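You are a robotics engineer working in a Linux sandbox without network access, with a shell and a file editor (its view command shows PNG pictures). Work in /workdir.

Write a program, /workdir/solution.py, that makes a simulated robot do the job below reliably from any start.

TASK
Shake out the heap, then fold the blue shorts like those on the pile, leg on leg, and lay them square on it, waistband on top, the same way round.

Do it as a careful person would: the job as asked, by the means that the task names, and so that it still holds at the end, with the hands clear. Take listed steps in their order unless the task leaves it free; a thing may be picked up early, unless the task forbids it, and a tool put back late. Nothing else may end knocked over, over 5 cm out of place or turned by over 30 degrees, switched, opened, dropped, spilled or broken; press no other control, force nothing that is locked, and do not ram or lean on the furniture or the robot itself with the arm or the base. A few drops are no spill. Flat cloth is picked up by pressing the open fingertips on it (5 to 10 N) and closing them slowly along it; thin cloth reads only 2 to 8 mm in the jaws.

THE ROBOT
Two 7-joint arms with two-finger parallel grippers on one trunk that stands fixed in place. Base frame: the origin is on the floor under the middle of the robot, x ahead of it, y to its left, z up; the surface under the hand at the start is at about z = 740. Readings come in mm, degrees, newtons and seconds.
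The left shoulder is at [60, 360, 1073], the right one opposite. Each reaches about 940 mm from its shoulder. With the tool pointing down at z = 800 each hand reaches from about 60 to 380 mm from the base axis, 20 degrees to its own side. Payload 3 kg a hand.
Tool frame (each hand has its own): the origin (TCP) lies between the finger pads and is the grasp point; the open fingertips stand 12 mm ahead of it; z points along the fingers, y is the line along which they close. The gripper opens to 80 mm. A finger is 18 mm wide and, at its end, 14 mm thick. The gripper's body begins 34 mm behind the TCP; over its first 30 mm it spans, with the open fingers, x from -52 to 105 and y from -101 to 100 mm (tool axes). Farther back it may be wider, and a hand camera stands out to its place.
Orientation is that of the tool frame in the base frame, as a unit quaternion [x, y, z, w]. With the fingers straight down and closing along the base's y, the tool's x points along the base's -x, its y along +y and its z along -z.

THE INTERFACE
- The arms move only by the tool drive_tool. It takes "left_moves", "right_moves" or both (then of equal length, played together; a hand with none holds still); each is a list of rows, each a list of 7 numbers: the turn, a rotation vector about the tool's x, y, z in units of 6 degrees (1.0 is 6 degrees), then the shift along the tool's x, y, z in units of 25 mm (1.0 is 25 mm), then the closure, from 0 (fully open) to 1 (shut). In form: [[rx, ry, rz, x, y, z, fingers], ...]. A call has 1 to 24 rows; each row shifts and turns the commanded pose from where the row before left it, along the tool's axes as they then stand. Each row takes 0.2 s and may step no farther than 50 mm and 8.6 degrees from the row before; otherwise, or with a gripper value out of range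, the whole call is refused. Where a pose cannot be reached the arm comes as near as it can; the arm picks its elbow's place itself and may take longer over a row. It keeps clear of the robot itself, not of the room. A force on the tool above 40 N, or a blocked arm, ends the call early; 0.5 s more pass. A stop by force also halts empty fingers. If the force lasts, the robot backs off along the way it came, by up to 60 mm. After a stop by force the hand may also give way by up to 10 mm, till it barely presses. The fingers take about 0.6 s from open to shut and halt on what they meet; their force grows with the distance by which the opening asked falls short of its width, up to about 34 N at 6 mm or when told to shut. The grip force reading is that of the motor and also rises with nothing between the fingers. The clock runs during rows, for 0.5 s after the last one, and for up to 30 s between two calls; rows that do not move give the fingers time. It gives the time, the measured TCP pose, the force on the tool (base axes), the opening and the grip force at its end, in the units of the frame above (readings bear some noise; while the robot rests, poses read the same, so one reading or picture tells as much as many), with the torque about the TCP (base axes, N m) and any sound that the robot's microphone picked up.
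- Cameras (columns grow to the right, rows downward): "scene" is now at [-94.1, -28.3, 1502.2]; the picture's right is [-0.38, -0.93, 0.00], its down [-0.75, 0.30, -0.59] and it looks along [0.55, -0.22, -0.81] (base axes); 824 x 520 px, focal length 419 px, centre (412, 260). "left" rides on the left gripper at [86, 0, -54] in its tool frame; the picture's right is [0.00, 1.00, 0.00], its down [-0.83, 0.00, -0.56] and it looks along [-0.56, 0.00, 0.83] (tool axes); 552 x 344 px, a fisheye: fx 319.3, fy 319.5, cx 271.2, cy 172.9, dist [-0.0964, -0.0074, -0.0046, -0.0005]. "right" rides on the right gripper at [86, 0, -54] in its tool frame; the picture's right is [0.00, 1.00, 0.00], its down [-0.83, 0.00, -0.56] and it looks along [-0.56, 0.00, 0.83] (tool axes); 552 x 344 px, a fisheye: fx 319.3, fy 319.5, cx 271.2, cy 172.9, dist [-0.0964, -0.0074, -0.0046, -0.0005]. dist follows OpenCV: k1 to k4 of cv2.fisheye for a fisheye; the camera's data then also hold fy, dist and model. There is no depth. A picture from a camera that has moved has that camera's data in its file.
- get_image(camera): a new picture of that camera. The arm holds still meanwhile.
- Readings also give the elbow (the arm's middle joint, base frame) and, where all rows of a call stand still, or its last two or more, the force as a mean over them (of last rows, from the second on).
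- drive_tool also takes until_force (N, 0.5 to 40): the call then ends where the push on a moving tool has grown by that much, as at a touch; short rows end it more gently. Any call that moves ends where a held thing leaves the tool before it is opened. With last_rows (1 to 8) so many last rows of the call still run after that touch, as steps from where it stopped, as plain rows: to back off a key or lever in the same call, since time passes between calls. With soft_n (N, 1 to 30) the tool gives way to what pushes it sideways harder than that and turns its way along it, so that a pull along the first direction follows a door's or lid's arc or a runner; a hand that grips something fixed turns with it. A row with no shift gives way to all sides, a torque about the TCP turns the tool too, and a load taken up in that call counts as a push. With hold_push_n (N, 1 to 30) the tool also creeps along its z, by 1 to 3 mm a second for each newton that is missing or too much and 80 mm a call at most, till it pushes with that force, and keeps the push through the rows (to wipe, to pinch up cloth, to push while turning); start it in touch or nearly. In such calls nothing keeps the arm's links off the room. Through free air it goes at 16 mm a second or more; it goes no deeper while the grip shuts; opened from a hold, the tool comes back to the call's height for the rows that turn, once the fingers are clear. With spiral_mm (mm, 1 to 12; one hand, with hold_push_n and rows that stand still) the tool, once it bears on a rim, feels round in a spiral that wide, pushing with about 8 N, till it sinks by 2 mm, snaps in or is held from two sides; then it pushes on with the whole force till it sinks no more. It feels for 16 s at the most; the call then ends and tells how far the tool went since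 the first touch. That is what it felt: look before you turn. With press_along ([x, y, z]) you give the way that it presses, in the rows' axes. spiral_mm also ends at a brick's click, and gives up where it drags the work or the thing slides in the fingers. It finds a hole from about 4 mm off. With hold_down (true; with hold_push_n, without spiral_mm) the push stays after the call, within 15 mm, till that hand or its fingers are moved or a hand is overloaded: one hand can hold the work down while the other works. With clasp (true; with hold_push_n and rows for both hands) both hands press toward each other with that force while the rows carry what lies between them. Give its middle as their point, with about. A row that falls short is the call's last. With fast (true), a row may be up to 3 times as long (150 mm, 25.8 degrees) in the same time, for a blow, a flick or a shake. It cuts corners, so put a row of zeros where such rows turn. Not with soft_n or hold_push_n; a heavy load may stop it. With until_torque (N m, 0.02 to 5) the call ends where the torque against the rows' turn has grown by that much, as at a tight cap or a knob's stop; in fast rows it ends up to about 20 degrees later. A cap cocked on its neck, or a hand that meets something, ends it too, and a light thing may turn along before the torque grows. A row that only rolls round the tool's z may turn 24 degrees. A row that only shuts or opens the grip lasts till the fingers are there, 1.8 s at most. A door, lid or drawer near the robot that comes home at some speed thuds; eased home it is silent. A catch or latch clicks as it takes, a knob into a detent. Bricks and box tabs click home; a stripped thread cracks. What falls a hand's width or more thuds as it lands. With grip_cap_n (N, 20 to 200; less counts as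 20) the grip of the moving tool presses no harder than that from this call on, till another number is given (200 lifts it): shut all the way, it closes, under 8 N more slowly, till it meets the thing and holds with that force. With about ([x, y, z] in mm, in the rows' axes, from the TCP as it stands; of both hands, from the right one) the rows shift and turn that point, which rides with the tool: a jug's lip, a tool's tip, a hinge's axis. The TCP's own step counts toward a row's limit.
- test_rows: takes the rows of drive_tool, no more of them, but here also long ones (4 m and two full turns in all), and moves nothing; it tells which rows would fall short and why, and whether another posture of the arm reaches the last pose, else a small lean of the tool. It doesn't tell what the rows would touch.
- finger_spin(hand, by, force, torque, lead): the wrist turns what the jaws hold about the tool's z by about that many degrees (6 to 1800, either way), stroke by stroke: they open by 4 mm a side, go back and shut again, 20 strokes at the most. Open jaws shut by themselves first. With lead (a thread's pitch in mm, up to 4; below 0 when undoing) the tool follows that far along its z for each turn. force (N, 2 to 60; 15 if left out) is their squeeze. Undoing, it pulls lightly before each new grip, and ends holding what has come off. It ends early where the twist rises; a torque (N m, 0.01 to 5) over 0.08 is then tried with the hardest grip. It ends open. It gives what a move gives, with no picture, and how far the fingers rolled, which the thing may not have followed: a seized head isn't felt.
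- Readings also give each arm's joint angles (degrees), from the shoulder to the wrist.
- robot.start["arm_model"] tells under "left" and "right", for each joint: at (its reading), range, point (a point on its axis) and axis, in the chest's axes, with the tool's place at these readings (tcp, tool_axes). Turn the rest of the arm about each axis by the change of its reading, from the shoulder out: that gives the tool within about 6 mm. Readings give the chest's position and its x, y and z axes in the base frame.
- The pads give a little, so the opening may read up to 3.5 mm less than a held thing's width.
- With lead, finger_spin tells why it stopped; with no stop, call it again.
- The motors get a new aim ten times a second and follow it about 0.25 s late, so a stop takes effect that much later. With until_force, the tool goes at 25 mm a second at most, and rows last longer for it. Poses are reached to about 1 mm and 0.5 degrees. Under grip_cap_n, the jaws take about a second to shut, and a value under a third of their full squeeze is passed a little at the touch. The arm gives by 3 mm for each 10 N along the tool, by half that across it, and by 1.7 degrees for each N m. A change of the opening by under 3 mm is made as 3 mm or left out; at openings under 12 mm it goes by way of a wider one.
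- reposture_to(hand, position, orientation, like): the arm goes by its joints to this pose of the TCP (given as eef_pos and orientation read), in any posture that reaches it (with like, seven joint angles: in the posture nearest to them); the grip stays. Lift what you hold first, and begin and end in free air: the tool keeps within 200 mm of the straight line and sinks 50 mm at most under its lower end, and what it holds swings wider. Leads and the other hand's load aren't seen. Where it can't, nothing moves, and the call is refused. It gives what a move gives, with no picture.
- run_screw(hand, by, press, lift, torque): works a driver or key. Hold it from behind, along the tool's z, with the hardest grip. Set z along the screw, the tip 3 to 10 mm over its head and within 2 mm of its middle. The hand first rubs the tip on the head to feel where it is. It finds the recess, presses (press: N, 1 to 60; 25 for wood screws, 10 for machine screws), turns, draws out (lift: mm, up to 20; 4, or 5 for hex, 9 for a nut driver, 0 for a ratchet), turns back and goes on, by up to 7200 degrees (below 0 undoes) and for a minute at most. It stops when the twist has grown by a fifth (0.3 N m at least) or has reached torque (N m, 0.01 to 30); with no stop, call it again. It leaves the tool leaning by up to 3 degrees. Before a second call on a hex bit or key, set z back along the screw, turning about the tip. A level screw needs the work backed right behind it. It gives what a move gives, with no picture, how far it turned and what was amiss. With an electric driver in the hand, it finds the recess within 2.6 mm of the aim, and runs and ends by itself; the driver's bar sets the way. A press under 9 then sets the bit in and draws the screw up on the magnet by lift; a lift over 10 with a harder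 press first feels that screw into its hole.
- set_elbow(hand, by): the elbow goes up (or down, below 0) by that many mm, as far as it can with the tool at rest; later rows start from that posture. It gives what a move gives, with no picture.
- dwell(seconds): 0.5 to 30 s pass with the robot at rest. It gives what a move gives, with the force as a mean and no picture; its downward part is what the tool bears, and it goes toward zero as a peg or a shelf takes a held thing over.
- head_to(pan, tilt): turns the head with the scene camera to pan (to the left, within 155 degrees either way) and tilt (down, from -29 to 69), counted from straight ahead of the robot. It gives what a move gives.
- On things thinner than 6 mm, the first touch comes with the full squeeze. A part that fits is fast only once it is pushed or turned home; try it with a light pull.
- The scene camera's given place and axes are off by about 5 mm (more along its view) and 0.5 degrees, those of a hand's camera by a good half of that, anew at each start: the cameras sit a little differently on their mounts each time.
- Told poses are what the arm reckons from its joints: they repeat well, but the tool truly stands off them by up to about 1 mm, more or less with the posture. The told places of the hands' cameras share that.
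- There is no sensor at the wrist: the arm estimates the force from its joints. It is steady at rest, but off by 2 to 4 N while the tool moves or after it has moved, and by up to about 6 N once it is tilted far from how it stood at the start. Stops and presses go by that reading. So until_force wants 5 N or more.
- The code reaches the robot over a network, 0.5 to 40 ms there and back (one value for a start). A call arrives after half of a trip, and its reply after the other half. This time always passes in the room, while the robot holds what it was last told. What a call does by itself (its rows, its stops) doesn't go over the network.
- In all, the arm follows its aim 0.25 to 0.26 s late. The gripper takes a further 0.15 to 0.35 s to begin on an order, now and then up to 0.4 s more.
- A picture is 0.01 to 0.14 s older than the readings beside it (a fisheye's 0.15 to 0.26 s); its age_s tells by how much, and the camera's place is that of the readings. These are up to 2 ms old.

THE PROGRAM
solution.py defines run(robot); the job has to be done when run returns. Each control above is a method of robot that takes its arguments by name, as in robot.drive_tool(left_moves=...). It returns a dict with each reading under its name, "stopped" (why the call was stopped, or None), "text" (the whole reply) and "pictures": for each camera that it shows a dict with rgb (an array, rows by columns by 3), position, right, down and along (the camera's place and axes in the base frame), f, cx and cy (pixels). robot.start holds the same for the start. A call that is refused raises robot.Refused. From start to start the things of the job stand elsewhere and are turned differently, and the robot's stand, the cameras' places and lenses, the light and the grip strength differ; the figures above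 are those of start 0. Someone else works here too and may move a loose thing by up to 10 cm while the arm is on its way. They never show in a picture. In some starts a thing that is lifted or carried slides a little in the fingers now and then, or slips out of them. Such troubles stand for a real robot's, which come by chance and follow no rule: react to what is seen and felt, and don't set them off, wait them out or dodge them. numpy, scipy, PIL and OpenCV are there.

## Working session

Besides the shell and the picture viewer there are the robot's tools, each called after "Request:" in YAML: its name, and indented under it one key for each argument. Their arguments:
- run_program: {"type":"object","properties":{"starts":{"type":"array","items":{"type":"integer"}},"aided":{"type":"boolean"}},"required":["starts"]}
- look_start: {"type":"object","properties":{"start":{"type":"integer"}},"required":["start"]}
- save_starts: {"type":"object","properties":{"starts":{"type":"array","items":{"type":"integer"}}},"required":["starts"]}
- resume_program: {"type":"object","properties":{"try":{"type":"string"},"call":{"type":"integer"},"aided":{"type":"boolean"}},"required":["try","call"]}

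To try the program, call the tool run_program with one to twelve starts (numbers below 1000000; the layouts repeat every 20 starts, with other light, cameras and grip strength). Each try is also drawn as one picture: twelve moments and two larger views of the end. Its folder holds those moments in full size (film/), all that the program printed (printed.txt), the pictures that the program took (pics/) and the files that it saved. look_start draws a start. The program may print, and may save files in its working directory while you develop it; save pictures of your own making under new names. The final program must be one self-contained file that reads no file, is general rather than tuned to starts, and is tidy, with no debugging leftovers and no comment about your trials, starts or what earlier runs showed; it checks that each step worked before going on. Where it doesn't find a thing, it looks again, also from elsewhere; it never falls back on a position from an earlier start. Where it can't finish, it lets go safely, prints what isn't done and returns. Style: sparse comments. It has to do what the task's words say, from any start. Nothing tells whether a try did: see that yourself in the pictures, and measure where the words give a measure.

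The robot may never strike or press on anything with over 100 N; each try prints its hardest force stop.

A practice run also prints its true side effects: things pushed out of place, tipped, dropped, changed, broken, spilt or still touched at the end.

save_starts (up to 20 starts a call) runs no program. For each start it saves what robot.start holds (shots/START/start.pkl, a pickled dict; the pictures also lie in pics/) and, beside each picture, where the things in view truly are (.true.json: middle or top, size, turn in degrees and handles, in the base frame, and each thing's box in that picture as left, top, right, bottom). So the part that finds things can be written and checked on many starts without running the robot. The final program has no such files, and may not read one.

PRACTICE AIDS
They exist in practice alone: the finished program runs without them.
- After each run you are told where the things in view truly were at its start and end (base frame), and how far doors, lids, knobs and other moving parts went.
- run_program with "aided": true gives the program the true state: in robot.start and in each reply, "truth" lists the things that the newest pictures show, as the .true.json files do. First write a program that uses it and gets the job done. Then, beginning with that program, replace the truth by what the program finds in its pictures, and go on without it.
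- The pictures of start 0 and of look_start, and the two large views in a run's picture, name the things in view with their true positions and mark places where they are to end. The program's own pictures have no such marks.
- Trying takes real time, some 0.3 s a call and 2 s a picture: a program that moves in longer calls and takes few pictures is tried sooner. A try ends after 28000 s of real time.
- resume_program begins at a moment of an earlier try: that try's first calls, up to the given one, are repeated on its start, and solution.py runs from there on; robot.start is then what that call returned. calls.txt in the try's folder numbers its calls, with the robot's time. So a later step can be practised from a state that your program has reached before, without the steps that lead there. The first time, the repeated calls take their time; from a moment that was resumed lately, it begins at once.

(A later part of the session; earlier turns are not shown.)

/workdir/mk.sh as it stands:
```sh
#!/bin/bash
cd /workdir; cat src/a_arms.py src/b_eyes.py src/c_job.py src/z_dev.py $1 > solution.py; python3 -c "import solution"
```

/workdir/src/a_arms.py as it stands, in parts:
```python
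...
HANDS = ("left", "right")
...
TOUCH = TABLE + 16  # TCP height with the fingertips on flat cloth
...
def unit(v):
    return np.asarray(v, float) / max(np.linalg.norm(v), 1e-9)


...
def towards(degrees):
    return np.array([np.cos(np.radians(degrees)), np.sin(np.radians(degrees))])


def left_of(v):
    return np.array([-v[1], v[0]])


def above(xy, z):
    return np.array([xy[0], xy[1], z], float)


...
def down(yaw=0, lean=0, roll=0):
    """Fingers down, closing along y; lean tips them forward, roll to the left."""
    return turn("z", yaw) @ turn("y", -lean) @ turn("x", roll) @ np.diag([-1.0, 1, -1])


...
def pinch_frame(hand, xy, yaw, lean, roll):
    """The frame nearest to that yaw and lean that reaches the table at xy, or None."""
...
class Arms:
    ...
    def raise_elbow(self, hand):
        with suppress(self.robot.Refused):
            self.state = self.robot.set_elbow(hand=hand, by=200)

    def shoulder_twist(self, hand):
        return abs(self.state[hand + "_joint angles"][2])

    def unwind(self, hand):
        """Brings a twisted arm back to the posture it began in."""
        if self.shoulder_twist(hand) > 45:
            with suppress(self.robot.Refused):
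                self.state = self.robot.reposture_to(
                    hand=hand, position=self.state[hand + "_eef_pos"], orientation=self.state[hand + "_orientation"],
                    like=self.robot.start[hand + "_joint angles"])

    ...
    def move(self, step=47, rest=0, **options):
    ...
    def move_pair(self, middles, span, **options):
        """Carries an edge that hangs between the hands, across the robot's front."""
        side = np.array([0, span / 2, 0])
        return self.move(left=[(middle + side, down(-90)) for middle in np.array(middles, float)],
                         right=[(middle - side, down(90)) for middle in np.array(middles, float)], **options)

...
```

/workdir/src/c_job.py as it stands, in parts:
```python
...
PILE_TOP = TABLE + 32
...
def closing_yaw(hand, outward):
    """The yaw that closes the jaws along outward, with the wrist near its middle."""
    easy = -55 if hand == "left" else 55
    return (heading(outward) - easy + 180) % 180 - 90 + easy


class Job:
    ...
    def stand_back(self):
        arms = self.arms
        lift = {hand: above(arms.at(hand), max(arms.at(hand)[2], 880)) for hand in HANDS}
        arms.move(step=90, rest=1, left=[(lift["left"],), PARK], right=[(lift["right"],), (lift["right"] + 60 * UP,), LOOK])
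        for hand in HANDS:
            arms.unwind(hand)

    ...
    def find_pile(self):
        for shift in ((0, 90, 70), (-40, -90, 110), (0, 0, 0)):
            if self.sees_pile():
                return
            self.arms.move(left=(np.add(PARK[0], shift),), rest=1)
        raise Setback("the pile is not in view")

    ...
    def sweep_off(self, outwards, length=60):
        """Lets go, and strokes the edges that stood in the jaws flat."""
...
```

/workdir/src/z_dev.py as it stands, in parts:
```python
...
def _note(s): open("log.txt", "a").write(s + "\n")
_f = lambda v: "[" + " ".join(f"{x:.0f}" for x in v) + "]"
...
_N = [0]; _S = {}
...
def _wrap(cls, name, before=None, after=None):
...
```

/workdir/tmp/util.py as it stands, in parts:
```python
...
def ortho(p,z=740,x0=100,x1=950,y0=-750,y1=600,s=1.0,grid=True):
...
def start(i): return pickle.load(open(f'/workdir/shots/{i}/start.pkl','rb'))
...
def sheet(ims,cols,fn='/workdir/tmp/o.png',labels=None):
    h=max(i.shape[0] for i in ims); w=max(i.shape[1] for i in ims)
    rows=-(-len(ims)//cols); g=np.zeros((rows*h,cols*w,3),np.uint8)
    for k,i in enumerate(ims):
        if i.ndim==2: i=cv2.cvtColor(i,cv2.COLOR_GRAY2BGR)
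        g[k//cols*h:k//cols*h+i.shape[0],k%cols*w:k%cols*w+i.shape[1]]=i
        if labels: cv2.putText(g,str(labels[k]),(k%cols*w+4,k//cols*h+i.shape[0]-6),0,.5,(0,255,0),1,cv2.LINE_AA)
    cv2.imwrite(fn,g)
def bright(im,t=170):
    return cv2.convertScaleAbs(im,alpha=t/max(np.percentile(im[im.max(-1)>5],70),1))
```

View /workdir/tmp/o.png

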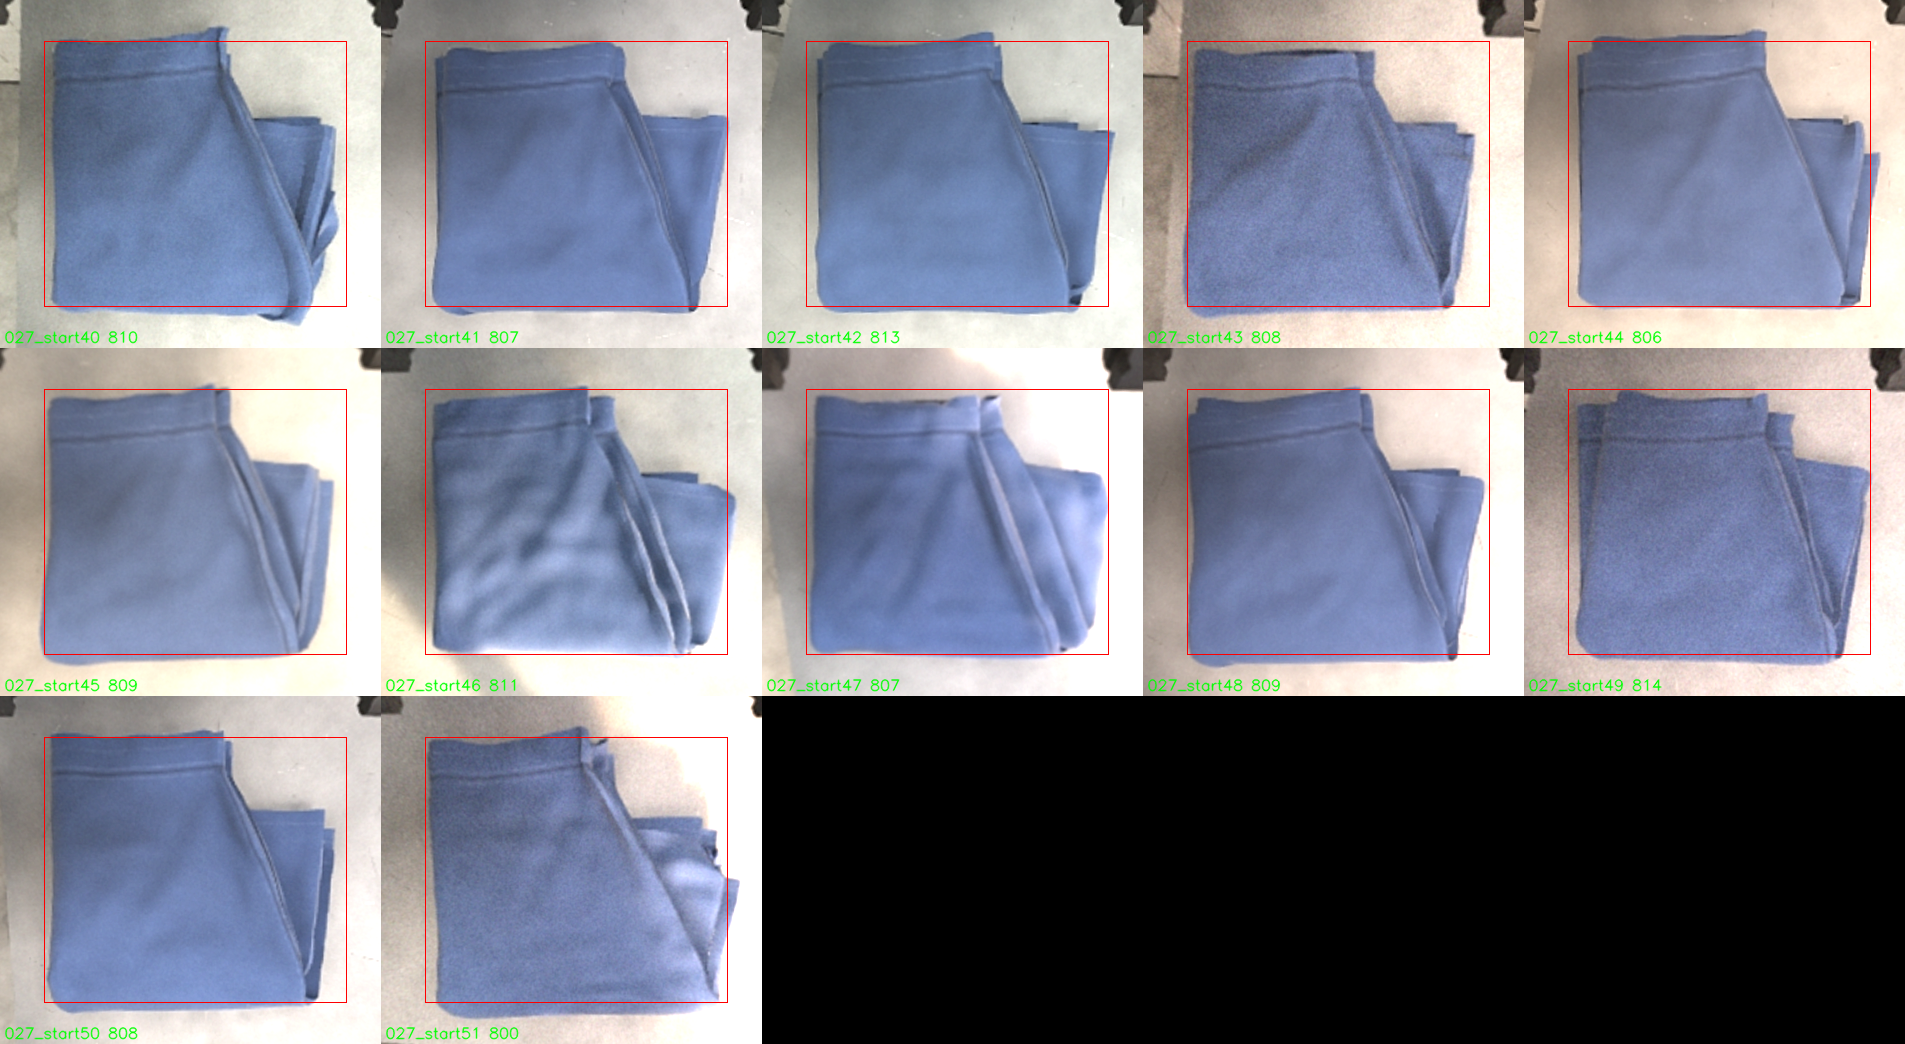

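```bash
cd /workdir; grep -B3 -A3 "fell short" runs/027_start46/log.txt | sed -E 's/\|.*//' | cut -c1-420; echo; grep -B2 -A1 "passed its limit" runs/027_start4[14]/log.txt | sed -E 's/\|.*//; s/the force on the tool passed.*/40N/' | cut -c6-200; echo; grep -B3 -A2 slipped runs/027_start44/log.txt | sed -E 's/\|.*//' | cut -c1-300; echo; grep -h "note t" runs/027*/log.txt | grep -v -E "changed by as much|held thing left|passed its limit" | cut -c1-300; echo; grep -A12 -E "^look tips 1(62|81)" runs/027_start49/log.txt | sed -E 's/\|.*//' | cut -c1-200; sed -n '226,256p' runs/027_start49/calls.txt | tr '\n' ';'
```

```text
tug t=236 n=125 L[471 -138 777] w8.0 F[3 -8 0] R[487 -343 778] w3.6 F[-2 10 -0] 
laid t=245 n=128 L[417 312 802] w6.3 F[-4 -34 6] R[379 100 803] w3.8 F[7 32 1] 
   note t=247.2 ["right hand out of reach, approached as far as the arm can: row 1 (row 1: the arm can't take that pose from this posture; short by 0.0 mm and 4.0 degrees)"]
SETBACK the right hand fell short goal [369 48 805] t=249 n=130 L[418 321 802] w5.5 F[0 -3 5] R[365 24 795] w15.6 F[-1 2 1] 
pile [397. 343.] -10.0 268 306 t=267 n=137 L[389 229 1131] w79.8 F[2 -1 1] R[319 -300 1250] w79.6 F[-2 1 -1] 
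look setback 40  t=267 n=138 L[389 229 1131] w79.8 F[2 -1 1] R[319 -300 1250] w79.6 F[-2 1 -1] 
   note t=274.8 ["stopped in row 14 (right hand): the force on the tool changed by as much as was asked; the commanded pose now lies on the row's line, as far along as the tool got"]

027_start41/log.txt-pinch t=165 n=93 L[322 -112 754] w53.3 F[-2 2 8] R[774 -570 754] w54.0 F[-0 -0 3] 
027_start41/log.txt-pinch t=166 n=94 L[322 -112 754] w53.3 F[-1 3 9] R[775 -570 754] w54.0 F[-6 2 8] 
027_start41/log.txt:   note t=167.6 ['stopped in row 1 (right hand): 40N
027_start41/log.txt-pinch t=168 n=95 L[323 -113 755] w42.5 F[1 1 1] R[776 -570 754] w46.8 F[0 -1 -0] 

027_start44/log.txt-pinch t=151 n=80 L[789 -45 755] w54.2 F[-4 0 7] R[349 -345 780] w4.3 F[2 1 -0] 
027_start44/log.txt-pinch t=153 n=81 L[790 -44 755] w0.0 F[-3 2 9] R[349 -345 780] w4.3 F[2 1 0] 
027_start44/log.txt:   note t=159.0 ['stopped in row 3 (left hand): 40N
027_start44/log.txt-pinch t=159 n=86 L[778 -46 755] w54.2 F[0 0 2] R[349 -345 780] w4.3 F[2 1 -0] 
027_start44/log.txt-pinch t=160 n=87 L[780 -47 755] w53.9 F[-5 2 6] R[349 -345 780] w4.3 F[2 1 -0] 
027_start44/log.txt:   note t=161.4 ['stopped in row 2 (left hand): 40N
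027_start44/log.txt-pinch t=161 n=88 L[779 -47 755] w30.4 F[0 2 1] R[349 -345 780] w4.3 F[2 1 -0] 
027_start44/log.txt:   note t=163.3 ['stopped in row 2 (left hand): 40N
027_start44/log.txt-pinch t=163 n=89 L[781 -48 755] w5.3 F[1 0 0] R[349 -345 780] w4.3 F[2 1 -0] 
027_start44/log.txt:   note t=164.3 ['stopped in row 1 (left hand): 40N
027_start44/log.txt-pinch t=164 n=90 L[782 -48 755] w2.2 F[-0 -0 4] R[349 -345 780] w4.3 F[2 1 -0] 

pinch t=284 n=157 L[404 -119 755] w49.6 F[-0 1 9] R[378 -412 755] w49.9 F[0 0 7] 
pinch t=290 n=158 L[405 -119 756] w3.4 F[3 1 9] R[379 -412 756] w2.8 F[2 2 9] 
tug t=292 n=159 L[404 -118 774] w3.1 F[2 -1 -1] R[379 -412 777] w2.2 F[1 2 -3] 
SETBACK the cloth slipped from the left hand goal [500 -88 1310] [500 -472 1310] t=301 n=162 L[498 -95 1311] w0.0 F[1 -0 -1] R[500 -464 1310] w2.2 F[0 -2 -3] 
   note t=301.0 ['stopped in row 21 (left hand): the held thing left the tool; the commanded pose is now the measured one']
pile [338. 330.] 10.3 274 308 t=313 n=168 L[390 230 1130] w80.0 F[1 -1 0] R[320 -300 1251] w80.0 F[2 -1 -1] 

   note t=247.2 ["right hand out of reach, approached as far as the arm can: row 1 (row 1: the arm can't take that pose from this posture; short by 0.0 mm and 4.0 degrees)"]

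look tips 162  t=456 n=232 L[389 230 1129] w80.0 F[-1 -1 -0] R[320 -301 1250] w80.0 F[0 0 2] 
pinch t=466 n=240 L[366 -214 757] w49.8 F[1 -2 5] R[447 -535 756] w50.0 F[-0 3 3] 
pinch t=468 n=241 L[366 -215 755] w49.7 F[1 2 7] R[447 -535 755] w49.8 F[-1 2 9] 
pinch t=474 n=242 L[366 -215 757] w6.8 F[1 -2 8] R[447 -535 755] w3.7 F[-1 4 8] 
tug t=476 n=243 L[365 -214 775] w3.0 F[-0 0 -0] R[447 -535 777] w3.4 F[-1 4 -1] 
   note t=482.6 ["stopped in row 15 (left hand): the force on the tool changed by as much as was asked; the commanded pose now lies on the row's line, as far along as the tool got"]
pile [404. 327.] 8.7 270 305 t=499 n=252 L[392 231 1131] w80.0 F[-1 -0 0] R[320 -300 1250] w80.0 F[-1 -0 1] 
look setback 108  t=499 n=253 L[392 231 1131] w80.0 F[-1 -0 0] R[320 -300 1250] w80.0 F[-1 -0 1] 
pinch t=509 n=259 L[392 231 1131] w80.0 F[-1 -0 1] R[551 -422 756] w56.0 F[-2 2 7] 
pinch t=512 n=260 L[392 231 1131] w80.0 F[-0 -0 2] R[553 -422 755] w9.8 F[2 0 9] 
trail 341 t=527 n=267 L[334 -105 1101] w80.0 F[0 -1 -1] R[760 -548 949] w3.1 F[0 2 -2] 
pinch t=536 n=273 L[391 230 1129] w80.0 F[-0 -1 -1] R[536 -303 757] w53.8 F[-0 1 7] 
pinch t=543 n=274 L[391 230 1129] w80.0 F[-0 -1 -1] R[536 -304 755] w3.4 F[-1 1 8] 
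--
look tips 181  t=591 n=299 L[389 232 1128] w79.4 F[0 0 -1] R[320 -300 1251] w80.0 F[0 2 1] 
pinch t=601 n=307 L[330 -188 755] w50.3 F[-1 3 10] R[404 -524 756] w50.0 F[1 2 2] 
pinch t=602 n=308 L[330 -188 755] w50.2 F[-1 1 7] R[404 -524 755] w49.8 F[-1 3 6] 
pinch t=610 n=309 L[331 -189 755] w3.2 F[0 -1 8] R[404 -523 758] w3.5 F[1 3 8] 
tug t=612 n=310 L[331 -188 775] w3.1 F[-0 -1 -1] R[404 -524 779] w3.4 F[-1 1 -0] 
   note t=618.5 ["stopped in row 12 (left hand): the force on the tool changed by as much as was asked; the commanded pose now lies on the row's line, as far along as the tool got"]
pile [404. 327.] 8.7 269 305 t=633 n=319 L[388 229 1130] w79.4 F[-0 0 -1] R[322 -299 1251] w79.8 F[1 0 -1] 
look setback 123  t=633 n=320 L[388 229 1130] w79.4 F[-0 0 -1] R[322 -299 1251] w79.8 F[1 0 -1] 
pinch t=642 n=326 L[388 229 1130] w79.4 F[-0 1 -1] R[524 -72 757] w55.8 F[-1 -0 5] 
pinch t=650 n=327 L[388 229 1130] w79.4 F[-0 1 -1] R[526 -72 757] w6.7 F[2 1 8] 
trail 436 t=664 n=334 L[334 -105 1101] w79.4 F[-0 2 -0] R[760 -551 950] w4.2 F[2 0 -0] 
pinch t=674 n=340 L[389 231 1130] w79.4 F[1 0 -1] R[450 -258 755] w54.2 F[-0 2 6] 
pinch t=677 n=341 L[389 231 1130] w79.4 F[2 -0 -0] R[451 -257 755] w4.4 F[2 -1 8] 
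226 444.9 s drive_tool;227 446.6 s drive_tool;228 450.4 s drive_tool;229 451.3 s drive_tool;230 452.4 s drive_tool;231 456.5 s drive_tool;232 456.5 s get_image;233 458.6 s drive_tool;234 460.4 s set_elbow;235 462.6 s drive_tool;236 464.0 s set_elbow;237 464.0 s get_image;238 464.0 s get_image;239 465.4 s drive_tool;240 466.5 s drive_tool;241 467.6 s drive_tool;242 474.5 s drive_tool;243 475.6 s drive_tool;244 476.8 s drive_tool;245 479.1 s drive_tool;246 482.6 s drive_tool;247 483.3 s drive_tool;248 487.0 s drive_tool;249 488.9 s drive_tool;250 493.7 s drive_tool;251 499.4 s reposture_to;252 499.4 s get_image;253 499.5 s get_image;254 501.1 s drive_tool;255 501.1 s get_image;256 503.6 s drive_tool;
```

```bash
cd /workdir/tmp; cat > lk.py <<'E'
import sys,glob,re
from util import *
# lk.py RUN regex-on-look-line [starts]
ims=[];lb=[]
for d in sorted(glob.glob(f'/workdir/runs/{sys.argv[1]}*'),key=lambda d:int(d.split('start')[1])):
    if len(sys.argv)>3 and d.split('start')[1] not in sys.argv[3].split(','): continue
    log=open(d+'/log.txt').read()
    looks=[l for l in log.split('\n') if l.startswith('look')]
    ps=[p for p in map(loadpic,sorted(glob.glob(d+'/pics/*right.png'))[1:]) if p['position'][2]>1290]
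    for k,(l,p) in enumerate(zip(looks,ps)):
        nxt=looks[k+1].split()[1] if k+1<len(looks) else 'end'
        if re.search(sys.argv[2],l.split(' t=')[0][5:]+' >'+nxt):
            ims.append(bright(ortho(p,748,220,830,-640,60,1.8,False),150)); lb.append(d.split('start')[1]+' '+re.search(r'n=\d+',l)[0]+' '+' '.join(l.split()[1:3])+'>'+nxt)
sheet(ims,5,labels=lb)
E
python3 lk.py 027 '^waist.*>hems|^legs 1(07|10)|^waist 21[04]'
```

```text
(no output)
```

View /workdir/tmp/o.png

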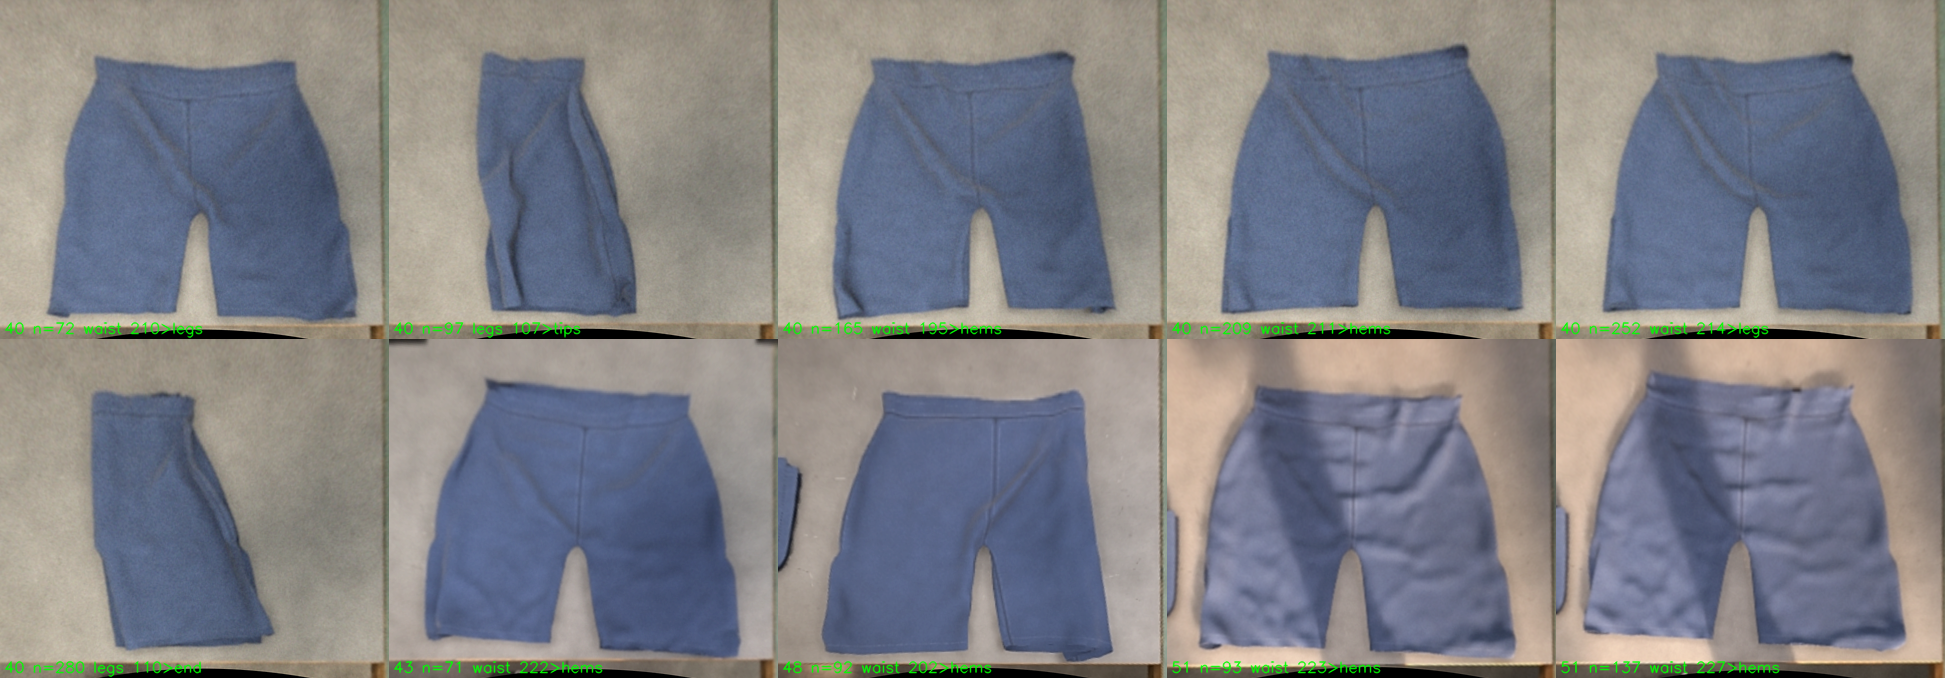

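```bash
cd /workdir; grep -h "^laid" runs/02[67]*/log.txt | sed -E 's/\|.*//' | cut -c1-110; cat >> src/z_dev.py <<'E'
def _joints(arms, tag):
    r = arms.state
    _note(f"J {tag} n={_N[0]} " + " ".join(f"{h[0].upper()}{_f(r[h + '_eef_pos'])} q{_f(r[h + '_joint angles'])} e{_f(r[h + '_elbow'])}" for h in HANDS))
_wrap(Arms, "move", after=lambda a, c, out, **k: _joints(a, c) if c in ("move_pair", "carry", "pinch", "sweep_off") else None)
_wrap(Arms, "raise_elbow", after=lambda a, c, out, h: _joints(a, "elbow"))
E
cat > dev/x20.py <<'E'
def _band(job, L, R, elbow=True, via=None):
    arms = job.arms
    out = -left_of(unit(np.subtract(R, L)))
    job.stand_back(); _joints(arms, f"--- {L} {R} {elbow} {via}")
    fr = {h: pinch_frame(h, p, closing_yaw(h, out), 0, 0) for h, p in zip(HANDS, (L, R))}
    P = dict(zip(HANDS, (L, R)))
    for h in ("right", "left"):
        arms.move(step=90, rest=1, **{h: [(above(P[h], TOUCH + 165), fr[h]), (above(P[h], TOUCH + 95),)]}); _joints(arms, "hover")
        if elbow: arms.raise_elbow(h)
    arms.move(right=(above(R, TOUCH + 20),)); _joints(arms, "down")
    arms.move(**{h: (above(P[h], 900),) for h in HANDS}); _joints(arms, "900")
    if via: arms.move_pair([via], 305, step=70)
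    arms.move_pair([(500, -280, 1310)], 305, step=70)
    if arms.shoulder_twist("right") < 90:
        arms.move_pair([(185, -290, 1300)], 335); arms.move_pair([(185, -290, 1110)], 335); arms.move_pair([(430, -290, 1010), (600, -290, 900)], 335)
def _experiment(robot):
    job = Job(robot); job.stand_back(); job.find_pile()
    k = 0 if job.pile.corner[0] > 400 else 1 if job.pile.corner[0] > 350 else 2
    A, B, C = ((366, -214), (447, -535)), ((330, -188), (404, -524)), ((300, -130), (310, -460))
    for args in [[(*A, True), (*B, True), (*C, True)], [(*A, False), (*B, False), (*C, False)], [(*A, True, (380, -280, 1000)), (*B, True, (380, -280, 1000)), (*A, False, (380, -280, 1000))]][k]:
        try: _band(job, *args)
        except Setback as e: print(e)
E
./mk.sh dev/x20.py; grep -h -m1 "^pile" runs/027*/log.txt | cut -c1-40
```

```text
laid t=192 n=105 L[442 359 801] w8.7 F[4 -1 3] R[443 124 800] w2.4 F[1 0 0] 
laid t=211 n=107 L[364 309 803] w4.8 F[5 -12 7] R[404 81 802] w7.1 F[-2 14 -0] 
laid t=186 n=104 L[377 312 801] w4.2 F[5 -6 2] R[424 94 803] w3.5 F[1 7 1] 
laid t=194 n=105 L[430 369 801] w5.6 F[2 0 4] R[448 126 801] w3.4 F[1 1 2] 
laid t=188 n=104 L[376 296 802] w3.6 F[2 -4 -0] R[361 60 800] w3.4 F[1 5 -0] 
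laid t=332 n=175 L[412 319 800] w5.6 F[3 0 3] R[367 73 800] w2.6 F[1 0 5] 
laid t=200 n=106 L[429 354 802] w10.1 F[2 -7 2] R[413 132 802] w4.0 F[4 3 5] 
laid t=198 n=107 L[464 297 801] w3.7 F[3 -8 2] R[440 78 802] w4.4 F[4 8 -3] 
laid t=325 n=173 L[429 336 801] w3.8 F[1 -4 2] R[386 105 801] w4.5 F[1 4 2] 
laid t=196 n=105 L[464 295 800] w8.1 F[2 -3 1] R[432 63 802] w3.8 F[4 1 1] 
laid t=547 n=296 L[443 364 802] w4.8 F[4 -4 3] R[444 143 802] w3.4 F[1 3 -0] 
laid t=308 n=170 L[363 304 802] w9.7 F[3 -4 1] R[401 85 802] w4.0 F[0 6 1] 
laid t=232 n=130 L[375 305 802] w3.8 F[4 -2 4] R[422 91 800] w5.2 F[3 3 2] 
laid t=286 n=149 L[427 369 802] w4.8 F[3 -7 2] R[442 145 802] w4.2 F[3 8 0] 
laid t=558 n=293 L[429 368 803] w4.2 F[4 -13 2] R[444 144 802] w3.9 F[3 12 1] 
laid t=480 n=255 L[367 309 801] w11.2 F[3 -4 0] R[407 86 801] w7.8 F[-0 5 -0] 
laid t=195 n=105 L[371 295 801] w5.9 F[3 -8 2] R[357 72 802] w3.5 F[1 8 1] 
laid t=245 n=128 L[417 312 802] w6.3 F[-4 -34 6] R[379 100 803] w3.8 F[7 32 1] 
laid t=764 n=390 L[417 313 802] w7.2 F[1 -6 6] R[378 99 801] w4.8 F[2 6 1] 
laid t=259 n=143 L[400 367 801] w6.6 F[-1 -12 1] R[366 142 802] w4.1 F[6 14 2] 
laid t=325 n=169 L[448 309 801] w4.2 F[0 -12 3] R[438 84 802] w7.4 F[1 9 0] 
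laid t=244 n=126 L[432 306 801] w9.5 F[0 -4 -1] R[467 85 802] w3.8 F[2 5 1] 
laid t=192 n=108 L[432 356 802] w6.3 F[1 -5 2] R[416 134 802] w12.2 F[2 5 3] 
laid t=424 n=216 L[337 311 801] w10.2 F[2 -1 -0] R[356 88 800] w6.0 F[1 2 2] 
pile [419. 389.] 0.7 275 311 t=2 n=2 L[3
pile [333. 325.] 10.3 271 307 t=2 n=2 L[
pile [347. 326.] 12.3 271 306 t=2 n=2 L[
pile [402. 392.] 3.8 270 305 t=2 n=2 L[3
pile [338. 330.] 10.3 273 308 t=2 n=2 L[
pile [350. 322.] -3.8 272 308 t=3 n=2 L[
pile [397. 343.] -10.0 269 307 t=2 n=2 L
pile [381. 396.] -8.8 270 306 t=3 n=2 L[
pile [424. 334.] -2.0 269 305 t=2 n=2 L[
pile [404. 327.] 8.7 269 304 t=3 n=2 L[3
pile [409. 382.] -3.8 271 307 t=2 n=2 L[
pile [312. 335.] 5.0 276 309 t=2 n=2 L[3
```

Request:
run_program:
  starts: [49,46,41]
  aided: true

```text
start 49: the program ran to its end; ended at 72 s after 35 calls; force stops 0; side effects: none; picture: runs/028_start49/film.png
truly, at the start (base frame, mm): blue work shorts middle [456.0, -185.0, 773.0], its own corners (two of the hem, then the upper outer ends) [[502.0, -196.0, 741.0], [493.0, -67.0, 741.0], [388.0, -67.0, 745.0], [363.0, -216.0, 742.0]], the middle of its top edge [436.0, -110.0, 741.0], 18% lying open; folded work shorts middle [567.0, 196.0, 764.0], turned -81.0 degrees; folded work shorts middle [559.0, 197.0, 748.0], turned -82.0 degrees
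truly, at the end (base frame, mm): blue work shorts middle [456.0, -185.0, 773.0], its own corners (two of the hem, then the upper outer ends) [[502.0, -196.0, 741.0], [493.0, -67.0, 741.0], [388.0, -67.0, 745.0], [363.0, -216.0, 742.0]], the middle of its top edge [436.0, -110.0, 741.0], 18% lying open; folded work shorts middle [567.0, 196.0, 764.0], turned -81.0 degrees; folded work shorts middle [559.0, 197.0, 748.0], turned -82.0 degrees

start 46: the program ran to its end; ended at 66 s after 29 calls; force stops 0; side effects: none; picture: runs/028_start46/film.png
truly, at the start (base frame, mm): blue work shorts middle [444.0, -144.0, 773.0], its own corners (two of the hem, then the upper outer ends) [[398.0, -134.0, 741.0], [407.0, -263.0, 741.0], [512.0, -262.0, 745.0], [537.0, -114.0, 742.0]], the middle of its top edge [464.0, -220.0, 741.0], 18% lying open; folded work shorts middle [499.0, 172.0, 764.0], turned -100.0 degrees; folded work shorts middle [492.0, 178.0, 748.0], turned -101.0 degrees
truly, at the end (base frame, mm): blue work shorts middle [444.0, -144.0, 773.0], its own corners (two of the hem, then the upper outer ends) [[398.0, -134.0, 741.0], [407.0, -263.0, 741.0], [512.0, -262.0, 745.0], [537.0, -114.0, 742.0]], the middle of its top edge [464.0, -220.0, 741.0], 18% lying open; folded work shorts middle [499.0, 172.0, 764.0], turned -100.0 degrees; folded work shorts middle [492.0, 178.0, 748.0], turned -101.0 degrees

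start 41: the program ran to its end; ended at 61 s after 31 calls; force stops 0; side effects: none; picture: runs/028_start41/film.png
truly, at the start (base frame, mm): blue work shorts middle [444.0, -144.0, 773.0], its own corners (two of the hem, then the upper outer ends) [[398.0, -134.0, 741.0], [407.0, -263.0, 741.0], [512.0, -262.0, 745.0], [537.0, -114.0, 742.0]], the middle of its top edge [464.0, -220.0, 741.0], 18% lying open; folded work shorts middle [498.0, 197.0, 764.0], turned -79.0 degrees; folded work shorts middle [492.0, 199.0, 748.0], turned -81.0 degrees
truly, at the end (base frame, mm): blue work shorts middle [444.0, -144.0, 773.0], its own corners (two of the hem, then the upper outer ends) [[398.0, -134.0, 741.0], [407.0, -263.0, 741.0], [512.0, -262.0, 745.0], [537.0, -114.0, 742.0]], the middle of its top edge [464.0, -220.0, 741.0], 18% lying open
```

```bash
cd /workdir; for s in 49 46 41; do echo == $s; grep -E '^J|note' runs/028_start$s/log.txt | sed -E 's/n=[0-9]+ L.* R\[/R[/' | cut -c1-200; done; python3 -c "
import pickle;s=pickle.load(open('shots/0/start.pkl','rb'));print([j['range'] for j in s['arm_model']['right']['joints']] if 'joints' in s['arm_model']['right'] else s['arm_model']['right'])"
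```

```text
== 49
J --- (366, -214) (447, -535) True None R[320 -300 1251] q[-2 -50 8 134 6 98 4] e[-131 -342 1337]
J hover R[447 -535 851] q[19 7 -41 152 13 24 -138] e[174 -378 1378]
J elbow R[447 -535 851] q[19 7 -41 152 12 24 -137] e[174 -378 1378]
J hover R[447 -536 850] q[18 8 -41 151 13 24 -138] e[175 -378 1378]
J elbow R[447 -535 851] q[19 7 -41 151 13 24 -137] e[175 -378 1378]
J down R[447 -535 776] q[6 22 -23 148 36 15 -155] e[251 -373 1338]
J 900 R[447 -535 900] q[20 -4 -45 152 -6 31 -124] e[114 -403 1392]
J move_pair R[500 -432 1311] q[21 -20 -24 102 -8 96 -92] e[38 -403 1396]
J move_pair R[186 -458 1301] q[11 -70 -14 131 -15 118 -91] e[-202 -432 1255]
J move_pair R[183 -457 1109] q[6 -92 -22 165 -23 106 -90] e[-253 -423 1141]
J move_pair R[599 -458 899] q[39 22 -49 126 26 42 -118] e[232 -302 1345]
J --- (330, -188) (404, -524) True None R[320 -301 1250] q[25 -50 -7 134 -5 98 20] e[-109 -451 1337]
J hover R[404 -524 852] q[58 -41 -95 154 -67 45 -82] e[18 -585 1306]
J elbow R[404 -524 851] q[62 -11 -94 158 -29 23 -107] e[102 -457 1382]
J hover R[404 -524 851] q[62 -11 -94 158 -29 23 -107] e[102 -457 1382]
J elbow R[404 -524 852] q[62 -11 -94 158 -29 23 -107] e[102 -457 1382]
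J down R[404 -524 776] q[100 -25 -138 152 -61 19 -83] e[146 -536 1334]
J 900 R[404 -525 900] q[36 -21 -68 158 -35 36 -103] e[36 -473 1378]
J move_pair R[500 -435 1310] q[39 -23 -37 102 -14 97 -87] e[41 -439 1389]
J move_pair R[185 -457 1298] q[23 -74 -16 130 -18 121 -81] e[-191 -488 1239]
J move_pair R[184 -455 1110] q[-17 -84 -11 166 -11 98 -110] e[-237 -284 1184]
J move_pair R[599 -459 901] q[-1 15 -10 127 4 38 -103] e[218 -376 1358]
J --- (300, -130) (310, -460) True None R[321 -298 1248] q[-8 -51 12 134 9 98 1] e[-132 -317 1334]
J hover R[310 -459 850] q[34 -20 -70 166 -10 43 -133] e[36 -469 1380]
J elbow R[310 -459 851] q[11 -11 -42 166 7 42 -146] e[71 -414 1395]
J hover R[309 -459 850] q[11 -11 -42 166 7 42 -146] e[70 -414 1395]
J elbow R[309 -459 850] q[11 -11 -42 166 7 42 -146] e[70 -414 1395]
J down R[310 -460 776] q[17 13 -37 162 42 35 -173] e[203 -369 1366]
J 900 R[311 -458 900] q[7 -23 -39 166 -2 53 -137] e[0 -420 1388]
J move_pair R[500 -434 1310] q[9 -18 -14 102 -4 95 -95] e[40 -384 1398]
J move_pair R[185 -458 1301] q[1 -68 -12 131 -12 116 -99] e[-204 -381 1265]
J move_pair R[184 -459 1110] q[-4 -88 -19 165 -19 102 -99] e[-254 -368 1163]
J move_pair R[600 -459 900] q[22 17 -33 127 15 39 -111] e[226 -340 1354]
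== 46
J --- (366, -214) (447, -535) False None R[320 -300 1250] q[2 -50 6 134 5 98 6] e[-130 -357 1339]
J hover R[448 -536 852] q[26 8 -47 151 14 24 -139] e[177 -371 1378]
J hover R[448 -536 852] q[26 8 -47 151 14 24 -138] e[176 -372 1378]
J down R[447 -535 776] q[10 23 -26 147 39 15 -157] e[255 -363 1335]
J 900 R[447 -536 901] q[27 -5 -53 152 -8 31 -123] e[112 -407 1392]
J move_pair R[499 -434 1310] q[26 -21 -27 102 -9 96 -91] e[38 -413 1395]
J move_pair R[186 -457 1300] q[15 -71 -15 130 -16 119 -88] e[-199 -451 1251]
J move_pair R[184 -458 1110] q[8 -92 -23 164 -24 106 -89] e[-252 -434 1137]
J move_pair R[599 -461 899] q[41 24 -52 126 28 42 -120] e[235 -293 1341]
J --- (330, -188) (404, -524) False None R[319 -300 1249] q[30 -51 -10 134 -7 98 23] e[-103 -468 1335]
J hover R[403 -523 851] q[58 -50 -95 153 -73 53 -79] e[-3 -611 1272]
J hover R[403 -523 851] q[58 -50 -95 153 -73 52 -79] e[-2 -611 1272]
J down R[404 -524 775] q[70 -53 -113 149 -86 47 -72] e[39 -641 1239]
J 900 R[404 -524 900] q[50 -50 -83 154 -65 58 -83] e[-28 -595 1282]
J move_pair R[500 -434 1310] q[63 -34 -49 101 -26 102 -76] e[56 -506 1365]
J move_pair R[187 -456 1302] q[39 -77 -17 128 -21 126 -68] e[-150 -562 1220]
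J move_pair R[184 -459 1109] q[-17 -84 -12 166 -12 98 -110] e[-238 -286 1183]
J move_pair R[599 -457 900] q[0 15 -10 128 4 38 -103] e[219 -374 1358]
J --- (300, -130) (310, -460) False None R[320 -302 1250] q[-6 -51 10 134 8 99 1] e[-133 -324 1334]
J hover R[309 -461 852] q[34 -22 -71 166 -14 43 -131] e[29 -476 1377]
J hover R[309 -461 852] q[34 -22 -71 166 -14 43 -131] e[28 -476 1377]
J down R[310 -460 776] q[84 -21 -123 164 -19 28 -130] e[113 -522 1352]
J 900 R[310 -458 899] q[24 -33 -61 166 -19 55 -123] e[-38 -482 1360]
J move_pair R[500 -434 1310] q[28 -21 -29 102 -10 96 -90] e[39 -417 1394]
J move_pair R[186 -456 1300] q[16 -72 -15 130 -16 120 -87] e[-198 -457 1249]
J move_pair R[184 -458 1110] q[8 -92 -24 164 -24 107 -88] e[-251 -439 1136]
J move_pair R[600 -455 900] q[44 25 -54 126 30 43 -121] e[233 -286 1340]
== 41
J --- (366, -214) (447, -535) True (380, -280, 1000) R[320 -300 1250] q[2 -50 6 134 5 98 6] e[-129 -359 1339]
J hover R[448 -536 851] q[27 9 -48 151 16 24 -140] e[178 -369 1377]
J elbow R[448 -535 851] q[27 8 -48 151 16 24 -140] e[178 -369 1377]
J hover R[448 -535 852] q[27 8 -48 151 16 24 -140] e[178 -369 1377]
J elbow R[448 -536 851] q[27 8 -48 151 16 24 -140] e[178 -369 1377]
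J down R[447 -534 776] q[11 23 -27 147 41 16 -159] e[255 -361 1335]
J 900 R[447 -536 899] q[29 -5 -54 152 -7 31 -123] e[112 -408 1392]
J move_pair R[380 -432 1000] q[16 -39 -30 162 -23 56 -85] e[-68 -440 1363]
J move_pair R[499 -434 1311] q[26 -21 -27 102 -9 96 -91] e[38 -413 1395]
J move_pair R[187 -456 1300] q[15 -71 -14 130 -16 119 -88] e[-198 -449 1252]
J move_pair R[184 -458 1110] q[9 -93 -24 164 -25 107 -88] e[-250 -443 1133]
J move_pair R[600 -457 899] q[45 26 -56 126 32 44 -122] e[237 -279 1336]
J --- (330, -188) (404, -524) True (380, -280, 1000) R[319 -300 1249] q[32 -52 -11 134 -8 98 24] e[-100 -476 1333]
J hover R[403 -524 851] q[57 -54 -95 153 -75 57 -78] e[-12 -624 1252]
J elbow R[403 -523 851] q[63 -6 -92 159 -16 22 -116] e[117 -429 1387]
J hover R[403 -523 851] q[63 -6 -92 159 -16 22 -116] e[117 -429 1387]
J elbow R[403 -523 851] q[63 -6 -92 159 -16 22 -116] e[117 -429 1387]
J down R[404 -524 776] q[109 -22 -146 153 -52 15 -90] e[162 -515 1342]
J 900 R[405 -523 900] q[99 17 -119 158 28 34 -148] e[122 -295 1387]
J move_pair R[380 -434 999] q[121 49 -132 161 39 63 -133] e[9 -154 1321]
J move_pair R[501 -433 1310] q[105 29 -134 101 21 100 -118] e[90 -244 1377]
J --- (366, -214) (447, -535) False (380, -280, 1000) R[320 -300 1250] q[13 -50 0 134 0 97 13] e[-124 -401 1340]
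J hover R[447 -533 850] q[88 -14 -117 151 -28 26 -109] e[130 -474 1371]
J hover R[447 -533 850] q[88 -14 -117 150 -28 26 -108] e[130 -474 1371]
J down R[447 -535 776] q[107 -27 -141 145 -53 21 -91] e[168 -539 1324]
J 900 R[446 -535 900] q[86 8 -109 151 15 32 -139] e[139 -346 1390]
J move_pair R[381 -433 1000] q[120 50 -132 160 40 63 -134] e[10 -152 1319]
J move_pair R[501 -435 1310] q[104 30 -133 101 22 100 -119] e[92 -241 1375]
{'at': [-0.89, -29.63, 1.22, 150.84, 0.59, 58.85, -0.14], 'range': [[-164.0, 164.0], [-99.0, 99.0], [-164.0, 164.0], [6.0, 174.0], [-164.0, 164.0], [-33.0, 179.0], [-209.0, 119.0]], 'point': [[60.0, -360.0, 0.0], [60.0, -360.0, 0.0], [-96.2, -357.6, 274.7], [-24.5, -356.9, 315.5], [346.7, -357.2, 187.0], [346.7, -357.2, 187.0], [434.5, -357.6, 79.9]], 'axis': [[0.0, 0.0, 1.0], [0.0156, 0.9999, 0.0], [-0.4944, 0.0077, 0.8692], [-0.003, 0.9999, -0.0106], [0.8553, -0.0029, -0.5181], [0.0023, 1.0, -0.0018], [-0.0011, -0.0018, -1.0]], 'slides': [False, False, False, False, False, False, False], 'tcp': [434.4, -357.8, -20.1], 'tool_axes': [[-1.0, -0.0001, 0.0011], [-0.0001, 1.0, -0.0018], [-0.0011, -0.0018, -1.0]]}
```

```bash
cd /workdir; cat > dev/x21.py <<'E'
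def _hover(job, P, fr, unw):
    arms = job.arms
    for h in ("right", "left"):
        arms.move(step=90, rest=1, **{h: [(above(P[h], TOUCH + 165), fr[h]), (above(P[h], TOUCH + 95),)]}); _joints(arms, "hover")
        if unw == 1: arms.raise_elbow(h)
        if unw and arms.shoulder_twist(h) > 45: arms.unwind(h); _joints(arms, "unwound")
    arms.move(right=(above(P["right"], TOUCH + 20),)); _joints(arms, "down")
def _band(job, L, R, unw):
    arms = job.arms
    out = -left_of(unit(np.subtract(R, L)))
    job.stand_back(); _joints(arms, f"--- {L} {R} {unw}")
    P = dict(zip(HANDS, (L, R)))
    _hover(job, P, {h: pinch_frame(h, p, closing_yaw(h, out), 0, 0) for h, p in P.items()}, unw)
    arms.move(**{h: (above(P[h], 900),) for h in HANDS})
    arms.move_pair([(500, -280, 1310)], 305, step=70)
    if arms.shoulder_twist("right") < 90:
        arms.move_pair([(185, -290, 1300), (185, -290, 1110), (430, -290, 1010), (600, -290, 900)], 335)
def _F(job, L, R, corner, yaw, span, roll, unw):
    arms = job.arms
    job.stand_back(); _joints(arms, f"--- F {L} {R} {corner} {yaw} {span} {roll} {unw}")
    P = dict(zip(HANDS, (L, R)))
    _hover(job, P, {"left": down(3, 0, -4), "right": down(3, 0, 4)}, unw)
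    def carry(corners, yaw):
        across = above(towards(yaw - 90), 0)
        arms.move(step=35, left=[(corner, down(yaw, 0, -roll)) for corner in corners], right=[(corner + span * across, down(yaw, 0, roll)) for corner in corners])
    carry([above(L, 875), above(L, 1090) + (60, 0, 0)], 3)
    at = lambda a, b: np.array(corner) + a * towards(yaw) - b * towards(yaw + 90)
    carry([above(at(a, 26), PILE_TOP + z) for a, z in ((333, 330), (333, 260), (68, 60), (23, 32))], yaw)
    job.sweep_off({"right": towards(yaw - 90)}, 65)
def _experiment(robot):
    job = Job(robot); job.stand_back(); job.find_pile()
    k = int(np.argmin(np.abs(np.array([404, 397, 333, 312, 419, 350]) - job.pile.corner[0])))
    A, B, C, D = ((366, -214), (447, -535)), ((330, -188), (404, -524)), ((300, -130), (310, -460)), ((345, -150), (375, -480))
    F = ((471, -138), (487, -343))
    for args in [[(*B, 1), (*A, 1), (*B, 1), (*C, 1), (*D, 1)], [(*B, 2), (*A, 2), (*B, 2), (*C, 2), (*D, 2)],
                 [(*F, (397, 343), -10, 218, 8, 0), (*F, (397, 343), -10, 218, 8, 1), (*F, (381, 396), -9, 218, 8, 1), (*F, (312, 335), 5, 218, 8, 1)],
                 [(*F, (397, 343), -10, 205, 8, 1), (*F, (333, 325), 12, 205, 8, 1), (*F, (381, 396), -9, 205, 8, 1), (*F, (420, 390), 4, 205, 8, 1)],
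                 [(*F, (397, 343), -12, 200, 11, 1), (*F, (333, 325), 12, 200, 11, 1), (*F, (381, 396), -11, 200, 11, 1), (*F, (420, 390), 4, 200, 11, 1)],
                 [(*F, (397, 343), -12, 205, 8, 2), (*F, (333, 325), 12, 205, 8, 2), (*F, (340, 380), -11, 205, 8, 2), (*F, (420, 390), 4, 205, 8, 2)]][k]:
        try: (_band if len(args) == 3 else _F)(job, *args)
        except Setback as e: print(e)
E
./mk.sh dev/x21.py
```

```text
(no output)
```

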